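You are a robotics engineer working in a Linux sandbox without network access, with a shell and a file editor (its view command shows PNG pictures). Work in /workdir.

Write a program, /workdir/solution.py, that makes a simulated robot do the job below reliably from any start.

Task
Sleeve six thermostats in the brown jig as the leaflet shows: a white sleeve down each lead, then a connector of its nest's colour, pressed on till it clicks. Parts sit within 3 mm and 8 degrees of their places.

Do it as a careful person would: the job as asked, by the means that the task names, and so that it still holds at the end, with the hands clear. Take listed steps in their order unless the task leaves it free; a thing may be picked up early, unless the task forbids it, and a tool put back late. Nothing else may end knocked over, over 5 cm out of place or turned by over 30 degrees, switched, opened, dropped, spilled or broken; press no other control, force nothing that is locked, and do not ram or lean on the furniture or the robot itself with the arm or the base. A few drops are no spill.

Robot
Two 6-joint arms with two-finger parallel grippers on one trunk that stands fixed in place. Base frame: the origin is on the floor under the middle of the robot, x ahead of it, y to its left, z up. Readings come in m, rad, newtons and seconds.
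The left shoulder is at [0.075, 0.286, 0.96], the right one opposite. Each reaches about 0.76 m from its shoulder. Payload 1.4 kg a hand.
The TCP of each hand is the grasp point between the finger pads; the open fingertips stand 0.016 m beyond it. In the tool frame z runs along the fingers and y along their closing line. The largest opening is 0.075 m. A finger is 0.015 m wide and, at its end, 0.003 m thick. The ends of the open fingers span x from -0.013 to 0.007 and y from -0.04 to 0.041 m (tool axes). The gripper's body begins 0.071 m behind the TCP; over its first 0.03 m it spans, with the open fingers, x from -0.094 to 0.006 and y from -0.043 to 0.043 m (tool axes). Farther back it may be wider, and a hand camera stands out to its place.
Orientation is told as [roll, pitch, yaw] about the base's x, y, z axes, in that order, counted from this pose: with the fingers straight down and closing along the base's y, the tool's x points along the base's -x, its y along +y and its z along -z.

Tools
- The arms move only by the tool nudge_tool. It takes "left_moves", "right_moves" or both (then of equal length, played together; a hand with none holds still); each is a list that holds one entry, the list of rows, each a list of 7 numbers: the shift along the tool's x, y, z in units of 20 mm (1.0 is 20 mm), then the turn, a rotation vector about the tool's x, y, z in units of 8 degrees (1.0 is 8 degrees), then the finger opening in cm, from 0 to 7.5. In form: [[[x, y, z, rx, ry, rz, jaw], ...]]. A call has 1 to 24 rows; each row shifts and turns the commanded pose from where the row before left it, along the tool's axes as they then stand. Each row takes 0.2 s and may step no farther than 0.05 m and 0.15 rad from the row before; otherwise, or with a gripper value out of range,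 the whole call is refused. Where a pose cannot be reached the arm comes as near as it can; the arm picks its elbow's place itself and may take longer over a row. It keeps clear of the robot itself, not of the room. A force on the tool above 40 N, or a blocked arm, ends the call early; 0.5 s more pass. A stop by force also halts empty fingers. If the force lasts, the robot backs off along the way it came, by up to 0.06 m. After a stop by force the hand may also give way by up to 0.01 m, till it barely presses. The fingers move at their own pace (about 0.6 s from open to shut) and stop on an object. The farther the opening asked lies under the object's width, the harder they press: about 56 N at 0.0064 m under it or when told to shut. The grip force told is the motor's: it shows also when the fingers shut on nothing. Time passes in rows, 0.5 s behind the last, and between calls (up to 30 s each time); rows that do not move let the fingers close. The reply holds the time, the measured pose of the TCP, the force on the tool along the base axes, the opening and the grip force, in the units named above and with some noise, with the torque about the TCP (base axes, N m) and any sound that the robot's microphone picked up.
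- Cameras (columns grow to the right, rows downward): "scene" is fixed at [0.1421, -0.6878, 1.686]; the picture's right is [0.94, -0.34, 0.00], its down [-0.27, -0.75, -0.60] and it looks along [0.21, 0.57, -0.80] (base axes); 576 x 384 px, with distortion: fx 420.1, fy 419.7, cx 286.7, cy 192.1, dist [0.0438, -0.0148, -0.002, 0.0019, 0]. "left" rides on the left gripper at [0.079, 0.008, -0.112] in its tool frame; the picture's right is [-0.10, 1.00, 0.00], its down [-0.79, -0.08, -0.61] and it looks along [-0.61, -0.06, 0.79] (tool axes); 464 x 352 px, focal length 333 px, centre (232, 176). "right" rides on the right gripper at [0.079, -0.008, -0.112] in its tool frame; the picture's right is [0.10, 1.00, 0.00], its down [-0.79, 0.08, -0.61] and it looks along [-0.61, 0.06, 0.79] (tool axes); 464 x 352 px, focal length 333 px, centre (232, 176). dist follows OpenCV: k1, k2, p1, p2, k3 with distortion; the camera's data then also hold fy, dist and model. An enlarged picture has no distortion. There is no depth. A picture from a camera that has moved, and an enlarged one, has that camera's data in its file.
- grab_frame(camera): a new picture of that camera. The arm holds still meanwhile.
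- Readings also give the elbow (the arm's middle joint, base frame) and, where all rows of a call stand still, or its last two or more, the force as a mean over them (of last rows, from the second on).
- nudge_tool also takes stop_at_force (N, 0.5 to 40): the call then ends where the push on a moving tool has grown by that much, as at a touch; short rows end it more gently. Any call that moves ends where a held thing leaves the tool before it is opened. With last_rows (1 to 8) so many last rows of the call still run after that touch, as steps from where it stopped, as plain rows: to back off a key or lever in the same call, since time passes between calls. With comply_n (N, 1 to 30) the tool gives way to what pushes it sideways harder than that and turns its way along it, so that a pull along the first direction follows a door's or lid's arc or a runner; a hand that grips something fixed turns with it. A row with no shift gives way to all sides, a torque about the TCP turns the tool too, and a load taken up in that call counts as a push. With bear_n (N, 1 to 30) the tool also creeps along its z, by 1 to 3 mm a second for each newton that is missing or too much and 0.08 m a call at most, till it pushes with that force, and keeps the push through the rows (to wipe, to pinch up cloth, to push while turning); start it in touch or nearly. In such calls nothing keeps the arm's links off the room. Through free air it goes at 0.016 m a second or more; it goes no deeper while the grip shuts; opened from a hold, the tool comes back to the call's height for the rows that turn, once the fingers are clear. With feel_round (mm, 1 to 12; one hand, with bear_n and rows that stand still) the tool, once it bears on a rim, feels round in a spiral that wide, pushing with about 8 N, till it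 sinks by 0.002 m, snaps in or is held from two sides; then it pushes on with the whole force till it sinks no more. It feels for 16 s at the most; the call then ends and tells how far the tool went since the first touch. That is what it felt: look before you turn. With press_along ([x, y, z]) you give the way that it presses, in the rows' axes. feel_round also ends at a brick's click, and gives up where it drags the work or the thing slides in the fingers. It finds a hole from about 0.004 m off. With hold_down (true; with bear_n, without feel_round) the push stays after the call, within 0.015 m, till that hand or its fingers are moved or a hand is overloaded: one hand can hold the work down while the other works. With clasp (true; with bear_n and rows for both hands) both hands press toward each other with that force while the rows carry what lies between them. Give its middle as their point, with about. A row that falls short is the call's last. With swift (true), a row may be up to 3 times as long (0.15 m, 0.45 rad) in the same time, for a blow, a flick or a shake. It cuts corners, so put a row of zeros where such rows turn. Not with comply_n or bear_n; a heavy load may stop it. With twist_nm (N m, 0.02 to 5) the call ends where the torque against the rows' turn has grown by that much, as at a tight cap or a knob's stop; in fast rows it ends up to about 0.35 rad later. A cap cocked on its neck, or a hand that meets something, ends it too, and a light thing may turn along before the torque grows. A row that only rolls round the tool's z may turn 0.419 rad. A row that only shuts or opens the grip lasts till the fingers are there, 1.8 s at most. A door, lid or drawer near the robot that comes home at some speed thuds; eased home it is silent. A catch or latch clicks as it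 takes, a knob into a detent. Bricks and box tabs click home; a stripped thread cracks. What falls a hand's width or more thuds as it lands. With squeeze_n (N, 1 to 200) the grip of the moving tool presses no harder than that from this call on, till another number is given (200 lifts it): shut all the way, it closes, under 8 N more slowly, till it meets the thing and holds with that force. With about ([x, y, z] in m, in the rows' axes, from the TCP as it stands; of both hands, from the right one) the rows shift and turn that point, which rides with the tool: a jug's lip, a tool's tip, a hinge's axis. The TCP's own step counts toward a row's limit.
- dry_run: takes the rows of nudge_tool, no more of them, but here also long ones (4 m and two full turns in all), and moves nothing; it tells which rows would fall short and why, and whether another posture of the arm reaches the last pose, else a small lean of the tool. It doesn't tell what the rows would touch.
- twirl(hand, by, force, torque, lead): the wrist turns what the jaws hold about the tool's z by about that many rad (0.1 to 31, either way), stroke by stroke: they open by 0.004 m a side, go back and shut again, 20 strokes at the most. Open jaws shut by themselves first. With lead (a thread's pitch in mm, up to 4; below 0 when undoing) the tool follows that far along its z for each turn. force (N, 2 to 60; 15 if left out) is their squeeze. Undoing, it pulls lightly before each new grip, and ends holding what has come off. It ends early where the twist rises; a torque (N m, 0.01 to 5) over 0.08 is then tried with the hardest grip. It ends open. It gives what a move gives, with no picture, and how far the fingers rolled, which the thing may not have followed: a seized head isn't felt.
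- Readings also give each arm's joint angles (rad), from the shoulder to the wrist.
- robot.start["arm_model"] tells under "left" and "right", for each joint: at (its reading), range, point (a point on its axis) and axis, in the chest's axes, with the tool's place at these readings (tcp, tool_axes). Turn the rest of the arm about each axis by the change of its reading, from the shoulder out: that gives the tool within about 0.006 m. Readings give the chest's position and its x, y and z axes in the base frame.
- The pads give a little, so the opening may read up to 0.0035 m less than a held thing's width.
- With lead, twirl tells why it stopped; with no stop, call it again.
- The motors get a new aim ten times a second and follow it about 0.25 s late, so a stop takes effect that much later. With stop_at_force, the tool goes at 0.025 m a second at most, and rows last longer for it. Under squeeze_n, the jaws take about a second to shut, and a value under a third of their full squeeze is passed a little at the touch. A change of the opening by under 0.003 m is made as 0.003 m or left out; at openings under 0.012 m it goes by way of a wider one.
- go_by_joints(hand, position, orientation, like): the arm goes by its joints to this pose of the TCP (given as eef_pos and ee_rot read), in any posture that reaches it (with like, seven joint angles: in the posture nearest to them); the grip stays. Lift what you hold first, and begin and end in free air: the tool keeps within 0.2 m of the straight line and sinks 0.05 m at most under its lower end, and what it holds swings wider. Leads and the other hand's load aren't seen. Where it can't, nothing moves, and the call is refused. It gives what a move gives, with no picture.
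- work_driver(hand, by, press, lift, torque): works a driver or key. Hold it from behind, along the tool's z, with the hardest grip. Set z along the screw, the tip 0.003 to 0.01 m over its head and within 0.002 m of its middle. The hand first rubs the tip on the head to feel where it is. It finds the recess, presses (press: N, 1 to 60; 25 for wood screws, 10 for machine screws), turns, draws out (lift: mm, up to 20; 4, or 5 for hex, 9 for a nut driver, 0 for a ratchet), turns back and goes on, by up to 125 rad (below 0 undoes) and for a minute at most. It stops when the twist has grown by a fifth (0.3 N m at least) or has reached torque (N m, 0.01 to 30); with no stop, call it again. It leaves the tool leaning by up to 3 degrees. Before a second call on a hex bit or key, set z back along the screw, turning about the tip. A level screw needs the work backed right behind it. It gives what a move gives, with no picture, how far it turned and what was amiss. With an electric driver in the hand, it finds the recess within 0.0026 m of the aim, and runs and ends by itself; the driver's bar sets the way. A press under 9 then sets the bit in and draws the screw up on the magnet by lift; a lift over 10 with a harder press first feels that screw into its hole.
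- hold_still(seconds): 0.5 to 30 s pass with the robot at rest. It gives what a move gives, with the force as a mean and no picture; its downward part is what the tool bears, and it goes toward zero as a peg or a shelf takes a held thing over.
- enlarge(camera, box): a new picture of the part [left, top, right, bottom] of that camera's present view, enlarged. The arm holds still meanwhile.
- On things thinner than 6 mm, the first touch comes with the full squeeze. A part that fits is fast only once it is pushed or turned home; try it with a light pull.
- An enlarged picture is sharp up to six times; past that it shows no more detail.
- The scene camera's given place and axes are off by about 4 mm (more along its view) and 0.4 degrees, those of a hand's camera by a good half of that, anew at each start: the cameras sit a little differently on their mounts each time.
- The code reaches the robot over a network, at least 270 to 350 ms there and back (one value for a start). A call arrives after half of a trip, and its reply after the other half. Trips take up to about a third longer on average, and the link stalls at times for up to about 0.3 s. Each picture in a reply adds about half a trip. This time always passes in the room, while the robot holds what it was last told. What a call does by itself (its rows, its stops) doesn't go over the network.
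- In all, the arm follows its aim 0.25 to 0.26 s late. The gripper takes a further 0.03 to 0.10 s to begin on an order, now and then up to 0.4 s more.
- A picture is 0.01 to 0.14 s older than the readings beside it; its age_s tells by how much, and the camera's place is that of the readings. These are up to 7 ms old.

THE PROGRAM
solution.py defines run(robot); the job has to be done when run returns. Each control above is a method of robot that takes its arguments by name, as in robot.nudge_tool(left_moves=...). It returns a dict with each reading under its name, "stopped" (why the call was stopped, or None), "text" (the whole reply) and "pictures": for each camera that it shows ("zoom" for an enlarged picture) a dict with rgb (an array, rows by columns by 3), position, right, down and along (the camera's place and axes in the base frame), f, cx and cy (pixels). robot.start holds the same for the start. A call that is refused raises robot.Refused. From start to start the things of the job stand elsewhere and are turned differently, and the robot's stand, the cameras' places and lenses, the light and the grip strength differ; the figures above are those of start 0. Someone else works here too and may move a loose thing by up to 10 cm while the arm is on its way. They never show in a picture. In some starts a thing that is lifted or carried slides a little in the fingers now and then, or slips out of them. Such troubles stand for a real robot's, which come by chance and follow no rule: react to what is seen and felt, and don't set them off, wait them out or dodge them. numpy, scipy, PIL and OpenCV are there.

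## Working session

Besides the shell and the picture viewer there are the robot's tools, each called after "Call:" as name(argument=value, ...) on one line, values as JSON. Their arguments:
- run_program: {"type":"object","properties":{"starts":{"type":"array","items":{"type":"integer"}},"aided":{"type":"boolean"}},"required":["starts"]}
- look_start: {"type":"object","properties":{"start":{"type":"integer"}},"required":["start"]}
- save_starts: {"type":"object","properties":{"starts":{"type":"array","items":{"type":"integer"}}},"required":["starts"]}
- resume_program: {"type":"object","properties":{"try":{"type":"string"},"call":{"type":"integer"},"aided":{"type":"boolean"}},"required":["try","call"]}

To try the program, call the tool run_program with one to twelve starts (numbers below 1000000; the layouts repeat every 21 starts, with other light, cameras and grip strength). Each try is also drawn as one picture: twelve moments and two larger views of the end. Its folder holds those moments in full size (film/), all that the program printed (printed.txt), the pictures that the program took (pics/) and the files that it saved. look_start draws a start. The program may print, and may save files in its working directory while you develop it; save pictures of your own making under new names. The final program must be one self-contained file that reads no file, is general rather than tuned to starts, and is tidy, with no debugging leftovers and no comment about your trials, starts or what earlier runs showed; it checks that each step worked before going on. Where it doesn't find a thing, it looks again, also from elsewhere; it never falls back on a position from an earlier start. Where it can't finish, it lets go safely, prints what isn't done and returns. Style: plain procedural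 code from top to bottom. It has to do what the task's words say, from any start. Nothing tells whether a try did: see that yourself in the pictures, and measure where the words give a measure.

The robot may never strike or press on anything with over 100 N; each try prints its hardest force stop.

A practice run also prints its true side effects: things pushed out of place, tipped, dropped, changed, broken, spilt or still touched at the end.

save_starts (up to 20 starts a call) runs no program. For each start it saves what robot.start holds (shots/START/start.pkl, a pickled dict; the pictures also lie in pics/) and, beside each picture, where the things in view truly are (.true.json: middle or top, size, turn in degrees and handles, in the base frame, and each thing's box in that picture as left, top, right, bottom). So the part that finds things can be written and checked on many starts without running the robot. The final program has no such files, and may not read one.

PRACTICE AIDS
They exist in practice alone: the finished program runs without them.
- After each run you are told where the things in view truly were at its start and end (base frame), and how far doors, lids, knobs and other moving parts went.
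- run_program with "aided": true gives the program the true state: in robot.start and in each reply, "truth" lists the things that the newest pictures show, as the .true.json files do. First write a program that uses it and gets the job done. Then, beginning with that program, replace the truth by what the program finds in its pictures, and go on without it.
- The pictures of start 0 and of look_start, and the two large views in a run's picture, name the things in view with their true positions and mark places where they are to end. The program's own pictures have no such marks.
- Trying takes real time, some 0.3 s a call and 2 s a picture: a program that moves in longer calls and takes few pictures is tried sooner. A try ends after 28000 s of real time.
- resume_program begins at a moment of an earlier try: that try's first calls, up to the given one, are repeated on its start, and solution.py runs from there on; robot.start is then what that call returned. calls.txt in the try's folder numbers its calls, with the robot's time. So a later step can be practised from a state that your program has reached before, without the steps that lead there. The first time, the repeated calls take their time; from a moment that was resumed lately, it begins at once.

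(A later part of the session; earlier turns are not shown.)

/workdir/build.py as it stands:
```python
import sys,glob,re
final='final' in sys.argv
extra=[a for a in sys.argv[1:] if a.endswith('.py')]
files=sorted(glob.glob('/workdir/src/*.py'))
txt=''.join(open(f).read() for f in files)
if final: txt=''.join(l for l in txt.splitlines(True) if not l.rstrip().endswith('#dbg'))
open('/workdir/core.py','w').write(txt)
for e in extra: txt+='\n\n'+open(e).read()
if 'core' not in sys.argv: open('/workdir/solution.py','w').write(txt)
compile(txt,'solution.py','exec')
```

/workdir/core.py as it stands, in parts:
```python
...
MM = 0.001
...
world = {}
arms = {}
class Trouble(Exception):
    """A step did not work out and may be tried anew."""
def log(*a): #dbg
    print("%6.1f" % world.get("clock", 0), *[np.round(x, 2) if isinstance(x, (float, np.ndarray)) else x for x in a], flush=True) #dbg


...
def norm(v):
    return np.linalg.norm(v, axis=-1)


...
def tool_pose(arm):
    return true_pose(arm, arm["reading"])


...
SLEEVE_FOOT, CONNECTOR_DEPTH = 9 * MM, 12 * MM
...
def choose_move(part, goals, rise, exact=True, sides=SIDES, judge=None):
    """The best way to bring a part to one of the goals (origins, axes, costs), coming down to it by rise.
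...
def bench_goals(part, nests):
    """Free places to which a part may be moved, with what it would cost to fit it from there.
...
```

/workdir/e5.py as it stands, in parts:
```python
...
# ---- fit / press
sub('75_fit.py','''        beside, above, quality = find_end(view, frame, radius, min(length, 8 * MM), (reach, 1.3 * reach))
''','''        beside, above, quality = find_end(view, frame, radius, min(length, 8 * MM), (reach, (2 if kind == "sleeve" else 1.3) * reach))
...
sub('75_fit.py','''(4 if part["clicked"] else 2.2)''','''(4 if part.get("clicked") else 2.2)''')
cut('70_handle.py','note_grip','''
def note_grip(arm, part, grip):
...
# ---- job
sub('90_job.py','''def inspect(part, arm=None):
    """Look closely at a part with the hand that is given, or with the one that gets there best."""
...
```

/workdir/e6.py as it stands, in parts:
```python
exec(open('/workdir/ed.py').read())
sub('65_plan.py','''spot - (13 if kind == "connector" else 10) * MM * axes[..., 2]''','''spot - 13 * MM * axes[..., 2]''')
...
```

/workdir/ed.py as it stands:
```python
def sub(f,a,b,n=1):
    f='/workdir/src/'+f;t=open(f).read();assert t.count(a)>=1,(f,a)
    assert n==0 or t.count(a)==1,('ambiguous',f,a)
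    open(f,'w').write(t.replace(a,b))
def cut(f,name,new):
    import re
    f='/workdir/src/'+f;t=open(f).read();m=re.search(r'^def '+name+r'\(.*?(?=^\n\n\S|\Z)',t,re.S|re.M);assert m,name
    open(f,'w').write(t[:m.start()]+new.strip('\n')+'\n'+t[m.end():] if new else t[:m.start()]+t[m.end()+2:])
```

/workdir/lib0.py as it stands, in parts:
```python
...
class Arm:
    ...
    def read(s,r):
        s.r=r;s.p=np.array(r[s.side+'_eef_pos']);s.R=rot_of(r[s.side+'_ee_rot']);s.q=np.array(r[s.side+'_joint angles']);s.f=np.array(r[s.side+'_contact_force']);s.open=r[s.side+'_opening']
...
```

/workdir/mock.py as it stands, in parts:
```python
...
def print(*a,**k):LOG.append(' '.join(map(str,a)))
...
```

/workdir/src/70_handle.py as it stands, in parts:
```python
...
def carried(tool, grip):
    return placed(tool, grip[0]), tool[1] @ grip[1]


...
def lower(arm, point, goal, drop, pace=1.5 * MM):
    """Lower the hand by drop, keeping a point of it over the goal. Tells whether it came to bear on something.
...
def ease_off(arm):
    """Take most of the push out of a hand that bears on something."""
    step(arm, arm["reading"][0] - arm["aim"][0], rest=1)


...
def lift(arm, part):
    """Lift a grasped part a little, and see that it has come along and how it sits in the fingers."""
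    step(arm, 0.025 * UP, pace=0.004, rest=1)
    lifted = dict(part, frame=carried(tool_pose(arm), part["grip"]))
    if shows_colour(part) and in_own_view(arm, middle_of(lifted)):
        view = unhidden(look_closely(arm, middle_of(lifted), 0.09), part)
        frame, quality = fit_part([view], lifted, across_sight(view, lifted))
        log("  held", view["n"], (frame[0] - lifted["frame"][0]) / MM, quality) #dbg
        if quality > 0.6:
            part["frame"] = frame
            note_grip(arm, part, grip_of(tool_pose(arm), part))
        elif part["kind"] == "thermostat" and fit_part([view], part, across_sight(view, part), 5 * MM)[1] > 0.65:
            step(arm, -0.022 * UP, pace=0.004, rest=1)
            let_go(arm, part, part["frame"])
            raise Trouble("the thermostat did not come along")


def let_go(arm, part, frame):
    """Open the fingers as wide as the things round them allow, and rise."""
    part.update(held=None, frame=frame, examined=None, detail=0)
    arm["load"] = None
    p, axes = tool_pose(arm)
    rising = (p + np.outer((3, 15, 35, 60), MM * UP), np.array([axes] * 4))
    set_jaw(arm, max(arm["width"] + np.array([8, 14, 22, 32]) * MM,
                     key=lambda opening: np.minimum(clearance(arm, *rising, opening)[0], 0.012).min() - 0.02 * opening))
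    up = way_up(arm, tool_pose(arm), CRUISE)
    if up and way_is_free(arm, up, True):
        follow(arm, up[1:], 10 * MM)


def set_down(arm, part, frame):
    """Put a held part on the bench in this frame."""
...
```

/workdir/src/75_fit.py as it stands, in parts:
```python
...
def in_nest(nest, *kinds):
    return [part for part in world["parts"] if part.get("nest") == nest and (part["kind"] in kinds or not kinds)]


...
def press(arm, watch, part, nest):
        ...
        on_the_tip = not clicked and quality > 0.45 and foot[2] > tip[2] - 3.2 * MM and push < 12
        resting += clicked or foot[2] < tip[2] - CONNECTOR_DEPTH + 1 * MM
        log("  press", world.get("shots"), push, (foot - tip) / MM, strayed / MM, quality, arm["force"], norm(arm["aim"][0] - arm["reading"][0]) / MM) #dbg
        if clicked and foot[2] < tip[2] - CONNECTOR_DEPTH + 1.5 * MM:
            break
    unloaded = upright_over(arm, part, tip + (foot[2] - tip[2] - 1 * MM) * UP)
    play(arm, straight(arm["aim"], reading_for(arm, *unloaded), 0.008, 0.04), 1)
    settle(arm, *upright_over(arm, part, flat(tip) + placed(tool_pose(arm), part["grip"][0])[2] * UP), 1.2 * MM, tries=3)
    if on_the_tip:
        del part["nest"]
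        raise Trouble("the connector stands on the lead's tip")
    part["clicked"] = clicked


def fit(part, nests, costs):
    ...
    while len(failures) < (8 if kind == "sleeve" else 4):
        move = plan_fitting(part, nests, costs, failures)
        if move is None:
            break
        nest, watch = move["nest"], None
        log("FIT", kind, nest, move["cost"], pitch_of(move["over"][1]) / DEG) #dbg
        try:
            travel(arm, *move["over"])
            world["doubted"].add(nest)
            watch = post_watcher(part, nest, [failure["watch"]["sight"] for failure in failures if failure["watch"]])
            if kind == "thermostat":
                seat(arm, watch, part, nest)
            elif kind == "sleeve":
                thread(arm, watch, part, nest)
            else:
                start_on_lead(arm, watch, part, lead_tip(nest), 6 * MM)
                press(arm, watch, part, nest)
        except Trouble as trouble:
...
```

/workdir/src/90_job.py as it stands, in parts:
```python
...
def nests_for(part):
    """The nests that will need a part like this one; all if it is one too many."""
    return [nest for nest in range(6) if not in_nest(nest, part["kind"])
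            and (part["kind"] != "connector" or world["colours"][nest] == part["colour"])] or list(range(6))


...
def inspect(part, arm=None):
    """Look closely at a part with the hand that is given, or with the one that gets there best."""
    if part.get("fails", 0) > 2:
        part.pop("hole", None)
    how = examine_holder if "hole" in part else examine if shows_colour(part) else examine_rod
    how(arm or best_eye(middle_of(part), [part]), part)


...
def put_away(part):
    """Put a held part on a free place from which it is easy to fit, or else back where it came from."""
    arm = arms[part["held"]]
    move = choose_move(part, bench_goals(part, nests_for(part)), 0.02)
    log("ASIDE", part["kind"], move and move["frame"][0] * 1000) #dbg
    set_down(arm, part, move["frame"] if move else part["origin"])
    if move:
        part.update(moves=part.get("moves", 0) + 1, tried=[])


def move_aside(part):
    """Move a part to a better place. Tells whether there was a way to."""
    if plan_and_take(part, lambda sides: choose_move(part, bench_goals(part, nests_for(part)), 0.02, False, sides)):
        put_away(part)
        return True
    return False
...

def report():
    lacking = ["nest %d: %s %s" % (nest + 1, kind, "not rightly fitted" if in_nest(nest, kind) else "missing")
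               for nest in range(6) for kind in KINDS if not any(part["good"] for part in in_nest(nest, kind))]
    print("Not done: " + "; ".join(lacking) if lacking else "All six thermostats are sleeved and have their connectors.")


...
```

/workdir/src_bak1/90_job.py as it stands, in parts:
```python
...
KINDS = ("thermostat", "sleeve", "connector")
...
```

View /workdir/pics/a.png

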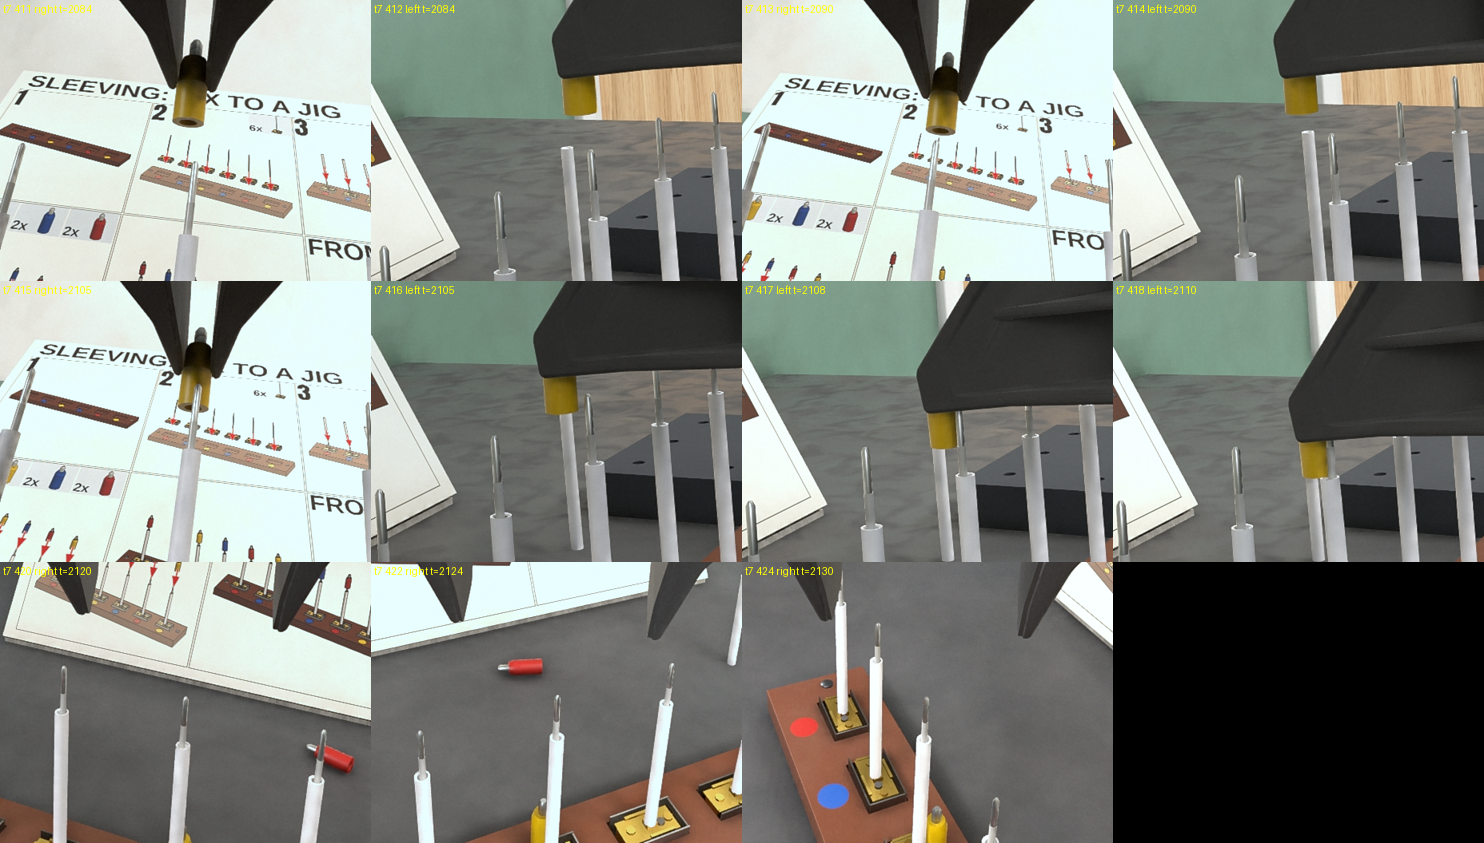

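```bash
cd /workdir && cat > /tmp/e.py <<'EOF'
exec(open('/workdir/ed.py').read())
sub('75_fit.py','''    if on_the_tip:
        del part["nest"]
        raise Trouble("the connector stands on the lead's tip")
''','''    if on_the_tip or not clicked and foot[2] < tip[2] - CONNECTOR_DEPTH - 4 * MM:
        del part["nest"]
        raise Trouble("the connector is on the lead's tip or beside it")
''')
sub('70_handle.py','''        if quality > 0.6:
            part["frame"] = frame
''','''        if quality > (0.6 if norm(frame[0] - lifted["frame"][0]) < 3 * MM else 0.7):
            part["frame"] = frame
''')
sub('90_job.py','''    arm = arms[part["held"]]
    move = choose_move(part, bench_goals(part, nests_for(part)), 0.02)
    log("ASIDE", part["kind"], move and move["frame"][0] * 1000) #dbg
    set_down(arm, part, move["frame"] if move else part["origin"])
    if move:
        part.update(moves=part.get("moves", 0) + 1, tried=[])
''','''    arm = arms[part["held"]]
    part["stuck"] = part.get("stuck", 0) + 1
    if part["stuck"] > 3:
        lower(arm, np.zeros(3), tool_pose(arm)[0], 0.4, 3 * MM)
        ease_off(arm)
        let_go(arm, part, carried(tool_pose(arm), part["grip"]))
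        return
    move = choose_move(part, bench_goals(part, nests_for(part)), 0.02) if part["stuck"] < 3 else None
    log("ASIDE", part["kind"], move and move["frame"][0] * 1000) #dbg
    set_down(arm, part, move["frame"] if move else part["origin"])
    if move:
        part.update(moves=part.get("moves", 0) + 1, tried=[])
''')
sub('90_job.py','''    """Put a held part on a free place from which it is easy to fit, or else back where it came from."""''','''    """Put a held part on a free place from which it is easy to fit; or else back where it came from; or else straight down."""''')
sub('70_handle.py','part.update(held=None, frame=frame, examined=None, detail=0)','part.update(held=None, frame=frame, examined=None, detail=0, stuck=0)')
sub('70_handle.py','''    part.pop("hole", None)
    let_go(arm, part, frame)''','''    let_go(arm, part, frame)''')
sub('70_handle.py','''    arm["load"] = None
    p, axes = tool_pose(arm)
    rising''','''    part.pop("hole", None)
    arm["load"] = None
    p, axes = tool_pose(arm)
    rising''')
sub('75_fit.py','''    part.pop("hole", None)
    world["doubted"].add(nest)
''','''    world["doubted"].add(nest)
''')
cut('90_job.py','report','''def report():
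    undone = ["nest %d: %s %s" % (nest + 1, kind, "not rightly fitted" if in_nest(nest, kind) else "missing")
              for nest in range(6) for kind in KINDS if not any(part["good"] for part in in_nest(nest, kind))]
    print("Not done: " + "; ".join(undone) if undone else "All six thermostats are sleeved and have their connectors.")
''')
EOF
python3 /tmp/e.py; python3 build.py x0.py x1.py; cat x1.py | tail -22; cat mk.sh; ./mk.sh 7 12 2>&1 | tail -8 | cut -c1-250
```

```text
import sys
def checkpoint(name):
    dump(name+'.pkl');world['robot'].hold_still(seconds=0.5);log('CHECKPOINT',name)
real_run=run
def guarded(robot,f):
    np.set_printoptions(linewidth=250,suppress=True,precision=2)
    out=sys.stdout;sys.stdout=open('log.txt','w')
    try:f()
    except Exception:
        traceback.print_exc(file=sys.stdout);print('EXC',traceback.format_exc().splitlines()[-1],file=out)
    sys.stdout.flush()
    t=open('log.txt').read()
    print('cpu %.0f'%time.process_time(),'nests',[len(in_nest(n)) for n in range(6)],'good',sum(bool(p.get('good')) for p in world['parts']),'troubles',t.count('TROUBLE'),'lost',t.count('LOST'),'amiss',t.count('AMISS'),'clock %.0f'%world['clock'],'aside',t.count('ASIDE'),file=out)
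    dump('end.pkl')
def run(robot):
    pickle.dump(robot.start,open('start.pkl','wb'))
    guarded(robot,lambda:real_run(Wrap(robot,robot.start)))
#!/bin/bash
# mk.sh layouts...
cd /workdir; python3 build.py core; echo "$@" | tr ' ' '\n' | xargs -P2 -n1 python3 mock.py 2>&1 | sort -n | cut -c1-${W:-260}
7 nests 333333 t 1585 cpu 82 aside 6 reach 0 amiss 0 {}
12 nests 333333 t 1672 cpu 91 aside 7 reach 0 amiss 0 {}
```

```bash
cd /workdir && python3 build.py x0.py x1.py
```

```text
(no output)
```

Call:
run_program(starts=[1011,1012,1013,1014,1015,1016,1017,1018,1019,1020,1021,1024])

```text
start 1011: the program ran to its end; ended at 2318 s after 1297 calls; force stops 0; side effects: none; picture: runs/038_start1011/film.png
truly, at the start (base frame, m): stiff-lead thermostat middle [0.55, 0.295, 0.787], turned 150.0 degrees; short sleeve middle [0.537, -0.113, 0.777], turned -90.0 degrees; stiff-lead thermostat middle [0.375, 0.14, 0.787], turned -159.0 degrees; short sleeve middle [0.537, -0.155, 0.777], turned -90.0 degrees; stiff-lead thermostat middle [0.561, 0.237, 0.787], turned 31.0 degrees; short sleeve middle [0.537, -0.197, 0.777], turned -90.0 degrees; stiff-lead thermostat middle [0.405, 0.194, 0.787], turned -95.0 degrees; short sleeve middle [0.581, -0.113, 0.777], turned -90.0 degrees; stiff-lead thermostat middle [0.413, 0.02, 0.787], turned -118.0 degrees; short sleeve middle [0.581, -0.155, 0.777], turned -90.0 degrees; stiff-lead thermostat middle [0.448, 0.414, 0.787], turned 118.0 degrees; short sleeve middle [0.581, -0.197, 0.777], turned -90.0 degrees; red connector middle [0.362, 0.094, 0.745], turned 142.0 degrees; blue connector middle [0.586, 0.06, 0.745], turned -37.0 degrees; yellow connector middle [0.632, 0.036, 0.745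], turned 108.0 degrees; blue connector middle [0.635, -0.135, 0.745], turned 176.0 degrees
truly, at the end (base frame, m): stiff-lead thermostat middle [0.486, 0.029, 0.796], turned -90.0 degrees; short sleeve middle [0.485, -0.021, 0.791], turned -112.0 degrees; stiff-lead thermostat middle [0.485, 0.219, 0.796], turned -90.0 degrees; short sleeve middle [0.486, 0.076, 0.791], turned -66.0 degrees; stiff-lead thermostat middle [0.485, 0.172, 0.796], turned -90.0 degrees; short sleeve middle [0.485, 0.125, 0.791], turned -45.0 degrees; stiff-lead thermostat middle [0.486, 0.075, 0.796], turned -90.0 degrees; short sleeve middle [0.485, 0.029, 0.791], turned -95.0 degrees; stiff-lead thermostat middle [0.485, 0.124, 0.796], turned -90.0 degrees; short sleeve middle [0.486, 0.173, 0.791], turned -79.0 degrees; stiff-lead thermostat middle [0.485, -0.02, 0.796], turned -90.0 degrees; short sleeve middle [0.485, 0.219, 0.791], turned -80.0 degrees; red connector middle [0.485, 0.22, 0.845], turned -172.0 degrees; blue connector middle [0.485, 0.172, 0.845], turned -164.0 degrees; yellow connector middle [0.485, -0.02, 0.845], turned -172.0 degrees; blue connector middle [0.485, 0.075, 0.845], turned 151.0 degrees
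cpu 191 nests [3, 3, 3, 3, 3, 3] good 18 troubles 2 lost 0 amiss 2 clock 2318 aside 4

start 1012: the program ran to its end; ended at 2074 s after 1183 calls; force stops 0; side effects: none; picture: runs/038_start1012/film.png
truly, at the start (base frame, m): stiff-lead thermostat middle [0.536, 0.358, 0.787], turned 132.0 degrees; short sleeve middle [0.537, -0.213, 0.777], turned -90.0 degrees; stiff-lead thermostat middle [0.522, 0.188, 0.787], turned 20.0 degrees; short sleeve middle [0.537, -0.255, 0.777], turned -90.0 degrees; stiff-lead thermostat middle [0.65, 0.205, 0.787], turned -178.0 degrees; short sleeve middle [0.537, -0.297, 0.777], turned -90.0 degrees; stiff-lead thermostat middle [0.418, -0.081, 0.787], turned 47.0 degrees; short sleeve middle [0.581, -0.213, 0.777], turned -90.0 degrees; stiff-lead thermostat middle [0.518, 0.285, 0.787], turned 154.0 degrees; short sleeve middle [0.581, -0.255, 0.777], turned -90.0 degrees; stiff-lead thermostat middle [0.392, 0.077, 0.787], turned 114.0 degrees; short sleeve middle [0.581, -0.297, 0.777], turned -90.0 degrees; red connector middle [0.438, 0.087, 0.745], turned -16.0 degrees; blue connector middle [0.601, -0.149, 0.745], turned -14.0 degrees; yellow connector middle [0.534, -0.352, 0.745], turned -65.0 degrees; blue connector middle [0.4, -0.286, 0.745], turned 24.0 degrees
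truly, at the end (base frame, m): stiff-lead thermostat middle [0.485, -0.12, 0.796], turned -90.0 degrees; short sleeve middle [0.485, -0.023, 0.791], turned -37.0 degrees; stiff-lead thermostat middle [0.485, 0.072, 0.796], turned -90.0 degrees; short sleeve middle [0.486, -0.119, 0.791], turned -66.0 degrees; stiff-lead thermostat middle [0.485, -0.023, 0.796], turned -90.0 degrees; short sleeve middle [0.485, 0.071, 0.791], turned -76.0 degrees; stiff-lead thermostat middle [0.485, -0.071, 0.796], turned -90.0 degrees; short sleeve middle [0.484, -0.071, 0.791], turned -36.0 degrees; stiff-lead thermostat middle [0.485, 0.119, 0.796], turned -90.0 degrees; short sleeve middle [0.486, 0.024, 0.791], turned -52.0 degrees; stiff-lead thermostat middle [0.485, 0.024, 0.796], turned -90.0 degrees; short sleeve middle [0.485, 0.12, 0.791], turned -67.0 degrees; red connector middle [0.485, -0.071, 0.845], turned 175.0 degrees; blue connector middle [0.485, 0.071, 0.845], turned -75.0 degrees; yellow connector middle [0.486, -0.119, 0.845], turned 166.0 degrees; blue connector middle [0.485, -0.023, 0.845], turned -168.0 degrees
cpu 203 nests [3, 3, 3, 3, 3, 3] good 18 troubles 3 lost 0 amiss 0 clock 2074 aside 3

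start 1013: the program ran to its end; ended at 2287 s after 1335 calls; force stops 0; side effects: none; picture: runs/038_start1013/film.png
truly, at the start (base frame, m): stiff-lead thermostat middle [0.478, 0.196, 0.787], turned 160.0 degrees; short sleeve middle [0.537, -0.313, 0.777], turned -90.0 degrees; stiff-lead thermostat middle [0.632, 0.037, 0.787], turned 178.0 degrees; short sleeve middle [0.537, -0.355, 0.777], turned -90.0 degrees; stiff-lead thermostat middle [0.585, 0.182, 0.787], turned 124.0 degrees; short sleeve middle [0.537, -0.397, 0.777], turned -90.0 degrees; stiff-lead thermostat middle [0.432, -0.044, 0.787], turned -168.0 degrees; short sleeve middle [0.581, -0.313, 0.777], turned -90.0 degrees; stiff-lead thermostat middle [0.692, 0.234, 0.787], turned -1.0 degrees; short sleeve middle [0.581, -0.355, 0.777], turned -90.0 degrees; stiff-lead thermostat middle [0.402, 0.019, 0.787], turned -120.0 degrees; short sleeve middle [0.581, -0.397, 0.777], turned -90.0 degrees; red connector middle [0.486, -0.074, 0.753], turned -153.0 degrees; blue connector middle [0.369, -0.328, 0.745], turned 162.0 degrees; yellow connector middle [0.508, -0.117, 0.759], turned 48.0 degrees; blue connector middle [0.503, -0.274, 0.745], turned 178.0 degrees
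truly, at the end (base frame, m): stiff-lead thermostat middle [0.486, -0.028, 0.796], turned -90.0 degrees; short sleeve middle [0.486, -0.076, 0.791], turned -113.0 degrees; stiff-lead thermostat middle [0.486, -0.123, 0.796], turned -90.0 degrees; short sleeve middle [0.486, -0.172, 0.791], turned -72.0 degrees; stiff-lead thermostat middle [0.485, -0.22, 0.796], turned -90.0 degrees; short sleeve middle [0.486, -0.028, 0.791], turned -22.0 degrees; stiff-lead thermostat middle [0.486, 0.02, 0.796], turned -90.0 degrees; short sleeve middle [0.486, -0.123, 0.791], turned -109.0 degrees; stiff-lead thermostat middle [0.486, -0.172, 0.796], turned -90.0 degrees; short sleeve middle [0.484, -0.22, 0.791], turned -63.0 degrees; stiff-lead thermostat middle [0.486, -0.075, 0.796], turned -90.0 degrees; short sleeve middle [0.486, 0.021, 0.791], turned -54.0 degrees; red connector middle [0.485, -0.172, 0.845], turned 174.0 degrees; blue connector middle [0.485, -0.123, 0.845], turned 179.0 degrees; yellow connector middle [0.484, -0.22, 0.845], turned 142.0 degrees; blue connector middle [0.485, -0.028, 0.845], turned -173.0 degrees
cpu 233 nests [3, 3, 3, 3, 3, 3] good 18 troubles 3 lost 0 amiss 1 clock 2287 aside 6

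start 1014: the program ran to its end; ended at 3027 s after 1770 calls; force stops 2, the hardest at 47 N; side effects: none; picture: runs/038_start1014/film.png
truly, at the start (base frame, m): stiff-lead thermostat middle [0.722, -0.36, 0.787], turned -72.0 degrees; short sleeve middle [0.229, -0.601, 0.777], turned -135.0 degrees; stiff-lead thermostat middle [0.48, -0.465, 0.787], turned -39.0 degrees; short sleeve middle [0.199, -0.631, 0.777], turned -135.0 degrees; stiff-lead thermostat middle [0.461, -0.006, 0.787], turned -2.0 degrees; short sleeve middle [0.17, -0.66, 0.777], turned -135.0 degrees; stiff-lead thermostat middle [0.277, -0.161, 0.787], turned 94.0 degrees; short sleeve middle [0.26, -0.632, 0.777], turned -135.0 degrees; stiff-lead thermostat middle [0.356, -0.482, 0.787], turned 49.0 degrees; short sleeve middle [0.231, -0.662, 0.777], turned -135.0 degrees; stiff-lead thermostat middle [0.659, -0.355, 0.787], turned 50.0 degrees; short sleeve middle [0.201, -0.692, 0.777], turned -135.0 degrees; red connector middle [0.206, -0.394, 0.745], turned -166.0 degrees; blue connector middle [0.283, -0.599, 0.744], turned 59.0 degrees; yellow connector middle [0.224, -0.743, 0.745], turned -46.0 degrees; blue connector middle [0.079, -0.554, 0.745], turned -60.0 degrees
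truly, at the end (base frame, m): stiff-lead thermostat middle [0.257, -0.499, 0.796], turned -135.0 degrees; short sleeve middle [0.428, -0.33, 0.791], turned -122.0 degrees; stiff-lead thermostat middle [0.395, -0.363, 0.796], turned -135.0 degrees; short sleeve middle [0.36, -0.397, 0.791], turned -144.0 degrees; stiff-lead thermostat middle [0.326, -0.431, 0.796], turned -135.0 degrees; short sleeve middle [0.326, -0.431, 0.791], turned -96.0 degrees; stiff-lead thermostat middle [0.359, -0.397, 0.796], turned -135.0 degrees; short sleeve middle [0.257, -0.498, 0.791], turned -100.0 degrees; stiff-lead thermostat middle [0.428, -0.329, 0.796], turned -135.0 degrees; short sleeve middle [0.394, -0.363, 0.791], turned -114.0 degrees; stiff-lead thermostat middle [0.684, -0.248, 0.749], turned 61.0 degrees; short sleeve middle [0.201, -0.692, 0.777], turned -135.0 degrees; red connector middle [0.337, -0.254, 0.744], turned -60.0 degrees; blue connector middle [0.394, -0.363, 0.846], turned -38.0 degrees; yellow connector middle [0.359, -0.397, 0.845], turned -172.0 degrees; blue connector middle [0.326, -0.431, 0.845], turned 179.0 degrees
cpu 340 nests [3, 3, 3, 3, 0, 3] good 15 troubles 39 lost 1 amiss 0 clock 3027 aside 8

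start 1015: the program ran to its end; ended at 2127 s after 1231 calls; force stops 0; side effects: none; picture: runs/038_start1015/film.png
truly, at the start (base frame, m): stiff-lead thermostat middle [0.29, -0.164, 0.787], turned 11.0 degrees; short sleeve middle [0.264, -0.495, 0.777], turned -135.0 degrees; stiff-lead thermostat middle [0.537, -0.147, 0.787], turned 94.0 degrees; short sleeve middle [0.235, -0.525, 0.777], turned -135.0 degrees; stiff-lead thermostat middle [0.456, -0.055, 0.787], turned 6.0 degrees; short sleeve middle [0.205, -0.554, 0.777], turned -135.0 degrees; stiff-lead thermostat middle [0.583, -0.272, 0.787], turned 112.0 degrees; short sleeve middle [0.295, -0.526, 0.777], turned -135.0 degrees; stiff-lead thermostat middle [0.64, -0.006, 0.787], turned 114.0 degrees; short sleeve middle [0.266, -0.556, 0.777], turned -135.0 degrees; stiff-lead thermostat middle [0.516, 0.013, 0.787], turned 106.0 degrees; short sleeve middle [0.236, -0.586, 0.777], turned -135.0 degrees; red connector middle [0.434, -0.234, 0.759], turned -176.0 degrees; blue connector middle [0.189, -0.577, 0.745], turned -44.0 degrees; yellow connector middle [0.389, -0.37, 0.745], turned -105.0 degrees; blue connector middle [0.219, -0.298, 0.745], turned 140.0 degrees
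truly, at the end (base frame, m): stiff-lead thermostat middle [0.327, -0.359, 0.796], turned -135.0 degrees; short sleeve middle [0.463, -0.222, 0.791], turned -127.0 degrees; stiff-lead thermostat middle [0.464, -0.223, 0.796], turned -135.0 degrees; short sleeve middle [0.43, -0.257, 0.791], turned -129.0 degrees; stiff-lead thermostat middle [0.361, -0.324, 0.796], turned -135.0 degrees; short sleeve middle [0.293, -0.393, 0.791], turned 115.0 degrees; stiff-lead thermostat middle [0.395, -0.291, 0.796], turned -135.0 degrees; short sleeve middle [0.395, -0.292, 0.791], turned -160.0 degrees; stiff-lead thermostat middle [0.293, -0.393, 0.796], turned -135.0 degrees; short sleeve middle [0.327, -0.358, 0.791], turned -160.0 degrees; stiff-lead thermostat middle [0.43, -0.257, 0.796], turned -135.0 degrees; short sleeve middle [0.361, -0.324, 0.791], turned -150.0 degrees; red connector middle [0.463, -0.223, 0.845], turned 135.0 degrees; blue connector middle [0.361, -0.324, 0.845], turned 65.0 degrees; yellow connector middle [0.395, -0.291, 0.845], turned 136.0 degrees; blue connector middle [0.43, -0.257, 0.845], turned 166.0 degrees
cpu 230 nests [3, 3, 3, 3, 3, 3] good 18 troubles 3 lost 0 amiss 0 clock 2127 aside 4

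start 1016: the program ran to its end; ended at 2160 s after 1245 calls; force stops 0; side effects: none; picture: runs/038_start1016/film.png
truly, at the start (base frame, m): stiff-lead thermostat middle [0.398, -0.087, 0.787], turned -73.0 degrees; short sleeve middle [0.37, -0.389, 0.777], turned -135.0 degrees; stiff-lead thermostat middle [0.711, -0.039, 0.787], turned -40.0 degrees; short sleeve middle [0.341, -0.419, 0.777], turned -135.0 degrees; stiff-lead thermostat middle [0.732, 0.037, 0.787], turned -150.0 degrees; short sleeve middle [0.311, -0.448, 0.777], turned -135.0 degrees; stiff-lead thermostat middle [0.495, -0.293, 0.787], turned 16.0 degrees; short sleeve middle [0.402, -0.42, 0.777], turned -135.0 degrees; stiff-lead thermostat middle [0.488, 0.05, 0.787], turned 66.0 degrees; short sleeve middle [0.372, -0.45, 0.777], turned -135.0 degrees; stiff-lead thermostat middle [0.664, -0.099, 0.787], turned 120.0 degrees; short sleeve middle [0.342, -0.479, 0.777], turned -135.0 degrees; red connector middle [0.517, -0.141, 0.759], turned -54.0 degrees; blue connector middle [0.329, -0.283, 0.745], turned 110.0 degrees; yellow connector middle [0.415, -0.353, 0.745], turned -143.0 degrees; blue connector middle [0.412, -0.468, 0.745], turned 54.0 degrees
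truly, at the end (base frame, m): stiff-lead thermostat middle [0.501, -0.185, 0.796], turned -135.0 degrees; short sleeve middle [0.535, -0.15, 0.791], turned -35.0 degrees; stiff-lead thermostat middle [0.468, -0.219, 0.796], turned -135.0 degrees; short sleeve middle [0.433, -0.253, 0.791], turned -123.0 degrees; stiff-lead thermostat middle [0.569, -0.116, 0.796], turned -136.0 degrees; short sleeve middle [0.57, -0.117, 0.791], turned -118.0 degrees; stiff-lead thermostat middle [0.4, -0.287, 0.796], turned -135.0 degrees; short sleeve middle [0.501, -0.185, 0.791], turned -47.0 degrees; stiff-lead thermostat middle [0.433, -0.253, 0.796], turned -135.0 degrees; short sleeve middle [0.399, -0.286, 0.791], turned -146.0 degrees; stiff-lead thermostat middle [0.535, -0.15, 0.796], turned -135.0 degrees; short sleeve middle [0.468, -0.219, 0.791], turned -103.0 degrees; red connector middle [0.569, -0.117, 0.845], turned 138.0 degrees; blue connector middle [0.535, -0.151, 0.845], turned 155.0 degrees; yellow connector middle [0.501, -0.185, 0.845], turned 168.0 degrees; blue connector middle [0.468, -0.219, 0.845], turned 148.0 degrees
cpu 219 nests [3, 3, 3, 3, 3, 3] good 18 troubles 2 lost 0 amiss 1 clock 2160 aside 6

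start 1017: the program ran to its end; ended at 1448 s after 804 calls; force stops 0; side effects: none; picture: runs/038_start1017/film.png
truly, at the start (base frame, m): stiff-lead thermostat middle [0.615, 0.074, 0.787], turned 51.0 degrees; short sleeve middle [0.537, -0.163, 0.777], turned -90.0 degrees; stiff-lead thermostat middle [0.297, 0.27, 0.787], turned 110.0 degrees; short sleeve middle [0.537, -0.205, 0.777], turned -90.0 degrees; stiff-lead thermostat middle [0.357, 0.251, 0.787], turned -29.0 degrees; short sleeve middle [0.537, -0.247, 0.777], turned -90.0 degrees; stiff-lead thermostat middle [0.449, 0.357, 0.787], turned -147.0 degrees; short sleeve middle [0.581, -0.163, 0.777], turned -90.0 degrees; stiff-lead thermostat middle [0.636, 0.307, 0.787], turned -2.0 degrees; short sleeve middle [0.581, -0.205, 0.777], turned -90.0 degrees; stiff-lead thermostat middle [0.551, 0.224, 0.787], turned 9.0 degrees; short sleeve middle [0.581, -0.247, 0.777], turned -90.0 degrees; red connector middle [0.521, -0.115, 0.745], turned 24.0 degrees; blue connector middle [0.488, -0.314, 0.745], turned 81.0 degrees; yellow connector middle [0.554, -0.128, 0.745], turned 167.0 degrees; red connector middle [0.377, 0.004, 0.745], turned 94.0 degrees
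truly, at the end (base frame, m): stiff-lead thermostat middle [0.485, 0.074, 0.796], turned -90.0 degrees; short sleeve middle [0.302, 0.027, 0.773], turned -30.0 degrees; short sleeve middle [0.486, 0.074, 0.791], turned -17.0 degrees; stiff-lead thermostat middle [0.485, 0.17, 0.796], turned -90.0 degrees; short sleeve middle [0.537, -0.247, 0.777], turned -88.0 degrees; stiff-lead thermostat middle [0.449, 0.357, 0.787], turned -147.0 degrees; short sleeve middle [0.581, -0.162, 0.777], turned -71.0 degrees; stiff-lead thermostat middle [0.636, 0.307, 0.787], turned -2.0 degrees; short sleeve middle [0.485, 0.026, 0.791], turned -22.0 degrees; stiff-lead thermostat middle [0.485, 0.027, 0.796], turned -90.0 degrees; short sleeve middle [0.486, 0.17, 0.791], turned -43.0 degrees; red connector middle [0.37, -0.107, 0.744], turned -180.0 degrees; blue connector middle [0.488, -0.314, 0.745], turned 81.0 degrees; yellow connector middle [0.485, 0.073, 0.845], turned -165.0 degrees; blue connector middle [0.485, 0.026, 0.845], turned 159.0 degrees; red connector middle [0.486, 0.17, 0.845], turned -169.0 degrees
cpu 174 nests [3, 0, 3, 3, 0, 0] good 8 troubles 46 lost 0 amiss 1 clock 1447 aside 6

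start 1018: the program ran to its end; ended at 2409 s after 1331 calls; force stops 0; side effects: none; picture: runs/038_start1018/film.png
truly, at the start (base frame, m): stiff-lead thermostat middle [0.6, 0.101, 0.787], turned 14.0 degrees; short sleeve middle [0.537, -0.163, 0.777], turned -90.0 degrees; stiff-lead thermostat middle [0.375, 0.089, 0.787], turned 25.0 degrees; short sleeve middle [0.537, -0.205, 0.777], turned -90.0 degrees; stiff-lead thermostat middle [0.638, 0.158, 0.787], turned 66.0 degrees; short sleeve middle [0.537, -0.247, 0.777], turned -90.0 degrees; stiff-lead thermostat middle [0.498, 0.42, 0.787], turned 83.0 degrees; short sleeve middle [0.581, -0.163, 0.777], turned -90.0 degrees; stiff-lead thermostat middle [0.547, 0.161, 0.787], turned 85.0 degrees; short sleeve middle [0.581, -0.205, 0.777], turned -90.0 degrees; stiff-lead thermostat middle [0.54, 0.35, 0.787], turned 155.0 degrees; short sleeve middle [0.581, -0.247, 0.777], turned -90.0 degrees; red connector middle [0.413, -0.034, 0.745], turned -118.0 degrees; blue connector middle [0.369, 0.15, 0.745], turned 59.0 degrees; yellow connector middle [0.432, -0.076, 0.745], turned -24.0 degrees; blue connector middle [0.395, -0.197, 0.745], turned -126.0 degrees
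truly, at the end (base frame, m): stiff-lead thermostat middle [0.486, -0.069, 0.796], turned -90.0 degrees; short sleeve middle [0.485, -0.023, 0.791], turned -37.0 degrees; stiff-lead thermostat middle [0.485, 0.122, 0.796], turned -90.0 degrees; short sleeve middle [0.485, -0.069, 0.791], turned -32.0 degrees; stiff-lead thermostat middle [0.485, 0.17, 0.796], turned -90.0 degrees; short sleeve middle [0.485, 0.122, 0.791], turned -60.0 degrees; stiff-lead thermostat middle [0.485, -0.022, 0.796], turned -90.0 degrees; short sleeve middle [0.484, 0.027, 0.791], turned -51.0 degrees; stiff-lead thermostat middle [0.484, 0.026, 0.796], turned -90.0 degrees; short sleeve middle [0.485, 0.074, 0.791], turned -57.0 degrees; stiff-lead thermostat middle [0.485, 0.075, 0.796], turned -90.0 degrees; short sleeve middle [0.485, 0.169, 0.791], turned -67.0 degrees; red connector middle [0.485, -0.022, 0.845], turned -179.0 degrees; blue connector middle [0.485, 0.122, 0.845], turned 112.0 degrees; yellow connector middle [0.485, -0.07, 0.845], turned 146.0 degrees; blue connector middle [0.484, 0.026, 0.845], turned 120.0 degrees
cpu 222 nests [3, 3, 3, 3, 3, 3] good 18 troubles 3 lost 0 amiss 1 clock 2409 aside 5

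start 1019: the program ran to its end; ended at 3283 s after 1871 calls; force stops 0; side effects: none; picture: runs/038_start1019/film.png
truly, at the start (base frame, m): stiff-lead thermostat middle [0.397, -0.465, 0.787], turned 124.0 degrees; short sleeve middle [0.229, -0.53, 0.777], turned -135.0 degrees; stiff-lead thermostat middle [0.497, -0.154, 0.787], turned -165.0 degrees; short sleeve middle [0.199, -0.56, 0.777], turned -135.0 degrees; stiff-lead thermostat middle [0.417, -0.057, 0.787], turned 78.0 degrees; short sleeve middle [0.17, -0.59, 0.777], turned -135.0 degrees; stiff-lead thermostat middle [0.368, -0.085, 0.787], turned -158.0 degrees; short sleeve middle [0.26, -0.561, 0.777], turned -135.0 degrees; stiff-lead thermostat middle [0.307, -0.177, 0.787], turned 161.0 degrees; short sleeve middle [0.231, -0.591, 0.777], turned -135.0 degrees; stiff-lead thermostat middle [0.41, -0.147, 0.787], turned -100.0 degrees; short sleeve middle [0.201, -0.621, 0.777], turned -135.0 degrees; red connector middle [0.356, -0.574, 0.745], turned 93.0 degrees; blue connector middle [0.359, -0.226, 0.745], turned 129.0 degrees; yellow connector middle [0.226, -0.351, 0.745], turned 57.0 degrees; blue connector middle [0.382, -0.515, 0.745], turned -89.0 degrees
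truly, at the end (base frame, m): stiff-lead thermostat middle [0.327, -0.359, 0.801], turned 178.0 degrees; short sleeve middle [0.394, -0.293, 0.791], turned -167.0 degrees; stiff-lead thermostat middle [0.36, -0.326, 0.796], turned -135.0 degrees; short sleeve middle [0.36, -0.327, 0.791], turned -101.0 degrees; stiff-lead thermostat middle [0.258, -0.428, 0.796], turned -134.0 degrees; short sleeve middle [0.258, -0.428, 0.791], turned -119.0 degrees; stiff-lead thermostat middle [0.292, -0.394, 0.796], turned -135.0 degrees; short sleeve middle [0.428, -0.257, 0.791], turned -126.0 degrees; stiff-lead thermostat middle [0.394, -0.292, 0.796], turned -135.0 degrees; short sleeve middle [0.327, -0.359, 0.796], turned 151.0 degrees; stiff-lead thermostat middle [0.428, -0.257, 0.796], turned -135.0 degrees; short sleeve middle [0.292, -0.395, 0.791], turned -114.0 degrees; red connector middle [0.428, -0.258, 0.845], turned 127.0 degrees; blue connector middle [0.394, -0.292, 0.845], turned 135.0 degrees; yellow connector middle [0.36, -0.327, 0.845], turned -120.0 degrees; blue connector middle [0.327, -0.359, 0.85], turned 165.0 degrees
cpu 315 nests [3, 3, 3, 3, 3, 2] good 16 troubles 26 lost 0 amiss 12 clock 3282 aside 3

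start 1020: the program ran to its end; ended at 2673 s after 1470 calls; force stops 0; side effects: none; picture: runs/038_start1020/film.png
truly, at the start (base frame, m): stiff-lead thermostat middle [0.307, 0.108, 0.787], turned -115.0 degrees; short sleeve middle [0.537, -0.163, 0.777], turned -90.0 degrees; stiff-lead thermostat middle [0.408, 0.174, 0.787], turned 16.0 degrees; short sleeve middle [0.537, -0.205, 0.777], turned -90.0 degrees; stiff-lead thermostat middle [0.571, 0.04, 0.787], turned 90.0 degrees; stiff-lead thermostat middle [0.637, 0.113, 0.787], turned 116.0 degrees; stiff-lead thermostat middle [0.654, 0.402, 0.787], turned -85.0 degrees; short sleeve middle [0.581, -0.205, 0.777], turned -90.0 degrees; stiff-lead thermostat middle [0.532, 0.328, 0.787], turned 8.0 degrees; short sleeve middle [0.581, -0.247, 0.777], turned -90.0 degrees; red connector middle [0.58, -0.13, 0.745], turned -127.0 degrees; blue connector middle [0.468, -0.074, 0.758], turned -25.0 degrees; yellow connector middle [0.582, -0.304, 0.745], turned -152.0 degrees; blue connector middle [0.582, -0.051, 0.745], turned 49.0 degrees; red connector middle [0.46, 0.04, 0.759], turned 154.0 degrees; yellow connector middle [0.38, 0.05, 0.745], turned -92.0 degrees
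truly, at the end (base frame, m): stiff-lead thermostat middle [0.485, -0.022, 0.796], turned -90.0 degrees; short sleeve middle [0.486, -0.022, 0.791], turned -54.0 degrees; stiff-lead thermostat middle [0.485, 0.17, 0.796], turned -90.0 degrees; short sleeve middle [0.486, 0.027, 0.791], turned -79.0 degrees; stiff-lead thermostat middle [0.485, 0.075, 0.796], turned -90.0 degrees; short sleeve middle [0.485, 0.122, 0.791], turned -53.0 degrees; stiff-lead thermostat middle [0.485, 0.026, 0.796], turned -90.0 degrees; short sleeve middle [0.485, -0.069, 0.791], turned -44.0 degrees; stiff-lead thermostat middle [0.484, 0.122, 0.796], turned -90.0 degrees; short sleeve middle [0.485, 0.075, 0.791], turned -51.0 degrees; stiff-lead thermostat middle [0.486, -0.069, 0.796], turned -90.0 degrees; red connector middle [0.486, -0.022, 0.845], turned 111.0 degrees; blue connector middle [0.485, 0.123, 0.845], turned -73.0 degrees; yellow connector middle [0.485, -0.07, 0.845], turned 178.0 degrees; blue connector middle [0.485, 0.026, 0.845], turned 61.0 degrees; yellow connector middle [0.485, 0.074, 0.845], turned 126.0 degrees
cpu 244 nests [3, 3, 3, 3, 3, 3] good 18 troubles 6 lost 0 amiss 3 clock 2672 aside 7

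start 1021: the program ran to its end; ended at 2219 s after 1259 calls; force stops 0; side effects: none; picture: runs/038_start1021/film.png
truly, at the start (base frame, m): stiff-lead thermostat middle [0.57, -0.042, 0.787], turned -59.0 degrees; short sleeve middle [0.537, -0.313, 0.777], turned -90.0 degrees; stiff-lead thermostat middle [0.701, 0.176, 0.787], turned 52.0 degrees; short sleeve middle [0.537, -0.355, 0.777], turned -90.0 degrees; stiff-lead thermostat middle [0.33, 0.107, 0.787], turned 26.0 degrees; short sleeve middle [0.537, -0.397, 0.777], turned -90.0 degrees; stiff-lead thermostat middle [0.251, 0.038, 0.787], turned -111.0 degrees; short sleeve middle [0.581, -0.313, 0.777], turned -90.0 degrees; stiff-lead thermostat middle [0.404, 0.062, 0.787], turned -47.0 degrees; short sleeve middle [0.581, -0.355, 0.777], turned -90.0 degrees; stiff-lead thermostat middle [0.496, 0.145, 0.787], turned 107.0 degrees; short sleeve middle [0.581, -0.397, 0.777], turned -90.0 degrees; red connector middle [0.401, -0.287, 0.745], turned -5.0 degrees; blue connector middle [0.678, -0.42, 0.745], turned -29.0 degrees; yellow connector middle [0.526, -0.243, 0.745], turned 77.0 degrees; blue connector middle [0.43, -0.203, 0.745], turned 127.0 degrees
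truly, at the end (base frame, m): stiff-lead thermostat middle [0.485, -0.075, 0.796], turned -90.0 degrees; short sleeve middle [0.485, -0.219, 0.791], turned -26.0 degrees; stiff-lead thermostat middle [0.484, -0.125, 0.796], turned -90.0 degrees; short sleeve middle [0.485, -0.124, 0.791], turned -129.0 degrees; stiff-lead thermostat middle [0.485, -0.171, 0.796], turned -90.0 degrees; short sleeve middle [0.485, -0.172, 0.791], turned -60.0 degrees; stiff-lead thermostat middle [0.486, -0.219, 0.796], turned -90.0 degrees; short sleeve middle [0.485, 0.019, 0.791], turned -34.0 degrees; stiff-lead thermostat middle [0.485, 0.019, 0.796], turned -90.0 degrees; short sleeve middle [0.485, -0.028, 0.791], turned -30.0 degrees; stiff-lead thermostat middle [0.486, -0.028, 0.796], turned -90.0 degrees; short sleeve middle [0.485, -0.075, 0.791], turned -68.0 degrees; red connector middle [0.485, -0.171, 0.845], turned 141.0 degrees; blue connector middle [0.484, -0.124, 0.845], turned -88.0 degrees; yellow connector middle [0.485, -0.219, 0.845], turned 166.0 degrees; blue connector middle [0.486, -0.028, 0.845], turned 173.0 degrees
cpu 226 nests [3, 3, 3, 3, 3, 3] good 18 troubles 0 lost 0 amiss 1 clock 2219 aside 6

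start 1024: the program ran to its end; ended at 2420 s after 1345 calls; force stops 1, the hardest at 891 N; side effects: none; picture: runs/038_start1024/film.png
truly, at the start (base frame, m): stiff-lead thermostat middle [0.57, 0.049, 0.787], turned -11.0 degrees; short sleeve middle [0.537, -0.313, 0.777], turned -90.0 degrees; stiff-lead thermostat middle [0.456, 0.201, 0.787], turned 62.0 degrees; short sleeve middle [0.537, -0.355, 0.777], turned -90.0 degrees; stiff-lead thermostat middle [0.541, 0.169, 0.787], turned -140.0 degrees; short sleeve middle [0.537, -0.397, 0.777], turned -90.0 degrees; stiff-lead thermostat middle [0.518, 0.267, 0.787], turned 97.0 degrees; short sleeve middle [0.581, -0.313, 0.777], turned -90.0 degrees; stiff-lead thermostat middle [0.544, 0.115, 0.787], turned 40.0 degrees; short sleeve middle [0.581, -0.355, 0.777], turned -90.0 degrees; stiff-lead thermostat middle [0.361, 0.015, 0.787], turned -40.0 degrees; short sleeve middle [0.581, -0.397, 0.777], turned -90.0 degrees; red connector middle [0.62, -0.106, 0.745], turned -132.0 degrees; blue connector middle [0.355, -0.155, 0.745], turned 125.0 degrees; yellow connector middle [0.394, -0.409, 0.745], turned 59.0 degrees; blue connector middle [0.44, -0.07, 0.745], turned 56.0 degrees
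truly, at the end (base frame, m): stiff-lead thermostat middle [0.486, 0.02, 0.796], turned -90.0 degrees; short sleeve middle [0.657, -0.04, 0.742], turned 180.0 degrees; stiff-lead thermostat middle [0.486, -0.219, 0.796], turned -90.0 degrees; short sleeve middle [0.485, 0.02, 0.791], turned -42.0 degrees; stiff-lead thermostat middle [0.486, -0.075, 0.796], turned -90.0 degrees; short sleeve middle [0.485, -0.124, 0.791], turned -32.0 degrees; stiff-lead thermostat middle [0.485, -0.172, 0.796], turned -90.0 degrees; short sleeve middle [0.485, -0.219, 0.791], turned -107.0 degrees; stiff-lead thermostat middle [0.486, -0.028, 0.796], turned -90.0 degrees; short sleeve middle [0.485, -0.029, 0.791], turned -32.0 degrees; stiff-lead thermostat middle [0.486, -0.124, 0.796], turned -90.0 degrees; short sleeve middle [0.485, -0.075, 0.791], turned -48.0 degrees; red connector middle [0.262, -0.037, 0.744], turned 30.0 degrees; blue connector middle [0.486, -0.124, 0.845], turned 156.0 degrees; yellow connector middle [0.486, -0.219, 0.845], turned 149.0 degrees; blue connector middle [0.485, -0.028, 0.845], turned 128.0 degrees
cpu 261 nests [3, 3, 3, 3, 1, 3] good 16 troubles 5 lost 0 amiss 0 clock 2420 aside 4
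```

```bash
cd /workdir && cat > ev.sh <<'EOF'
#!/bin/bash
# ev.sh RUNDIR [t0 t1] : main events
awk -v a=${2:-0} -v b=${3:-99999} '$1+0>=a && $1+0<=b' runs/$1/log.txt | grep "TAKE\|TROUBLE\|ASIDE\|DROPPED\|SEARCH\|LOST\|AMISS\|STOPPED\|FIT\|STRAY\|AGAIN\|TEXT\|gone\|Not done" | grep -v "snap" | cut -c1-${W:-150} | head -${N:-50}
EOF
chmod +x ev.sh; grep -n "STOPPED" runs/038_start1024/log.txt | cut -c1-300; ./ev.sh 038_start1024 800 1900 | grep -v "TAKE sleeve None right cost 0\.[0-9]* pitch 25"
```

```text
263: 992.0 STOPPED right stopped in row 1 (right hand): the force on the tool passed its limit at 891 N (the readings are from after the stop); the commanded pose is now the measured one [-0.8  0.1  1.2]
 840.8 TAKE thermostat yellow left cost 0.4 pitch 25.0 grip [ 0.  0. 32.] 22.4
 858.4 ASIDE thermostat [333.31 185.83 740.  ]
 900.5 TAKE thermostat yellow right cost 0.35 pitch 32.5 grip [ 0.  0. 32.] 22.4
 917.5 FIT thermostat 4 0.0 33.01
 990.9    TEXT nudge_tool ['stopped in row 1 (right hand): the force on the tool passed its limit at 891 N (the readings are from after the stop); the
 992.0 STOPPED right stopped in row 1 (right hand): the force on the tool passed its limit at 891 N (the readings are from after the stop); the comman
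 993.2 TROUBLE: the fingers did not close on the sleeve
1015.2 FIT sleeve 5 0.56 25.08
1087.8 FIT sleeve 0 0.56 25.01
1191.2 FIT sleeve 1 0.57 25.19
1271.5 FIT sleeve 3 0.54 25.27
1346.8 FIT sleeve 2 0.5 25.1
1431.5 TROUBLE: the sleeve is not between the fingers
1441.4 TROUBLE: a sleeve does not show where it should
1449.2 TROUBLE: a sleeve does not show where it should
1449.2 SEARCH sleeve
1600.4 SEARCH sleeve
1751.5 SEARCH sleeve
```

```bash
cd /workdir && sed -n 254,268p runs/038_start1024/log.txt | cut -c1-200; awk '$0~/nudge|hold/' runs/038_start1024/calls.txt | awk '{for(i=1;i<=NF;i++) if($i+0>975 && $i+0<995){print; break}}' | cut -c1-330 | tail -8
```

```text
 959.6   thermostat [139, 140] [-0.28  0.08  0.65] [0.01 0.08 1.74] 0.87
 959.6 seated? [0.49 0.55 1.67] [0.02 0.49 1.62]
 969.8   verify thermostat 142 [0.86 0.76 0.  ] -0.16 0.91 None
 969.8 VERIFIED thermostat 4 [np.True_]
 969.8 CHECKPOINT sleeve
 976.8 holder 144 [-0.18 -0.13] 0.69
 976.8 TAKE sleeve None right cost 0.56 pitch 25.0 grip [ 0.  0. 38.] 25.0
 986.7   line up 145 [ 0.01 -0.21  0.  ] 0.89
 990.9    TEXT nudge_tool ['stopped in row 1 (right hand): the force on the tool passed its limit at 891 N (the readings are from after the stop); the commanded pose is now the measured one']
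 992.0 STOPPED right stopped in row 1 (right hand): the force on the tool passed its limit at 891 N (the readings are from after the stop); the commanded pose is now the measured one [-0.8  0.1  1.2]
 992.0 shut sleeve 0.0
 993.2 TROUBLE: the fingers did not close on the sleeve
A step failed: the fingers did not close on the sleeve
 996.9 holder 147 [-0.47 -0.73] 0.69
 996.9 TAKE sleeve None right cost 0.56 pitch 25.0 grip [ 0.  0. 38.] 25.0
980 1795.6 s nudge_tool
982 1799.7 s nudge_tool
984 1804.1 s nudge_tool
986 1808.2 s nudge_tool
988 1811.7 s nudge_tool
990 1817.0 s nudge_tool
992 1821.5 s nudge_tool
994 1825.8 s nudge_tool
```

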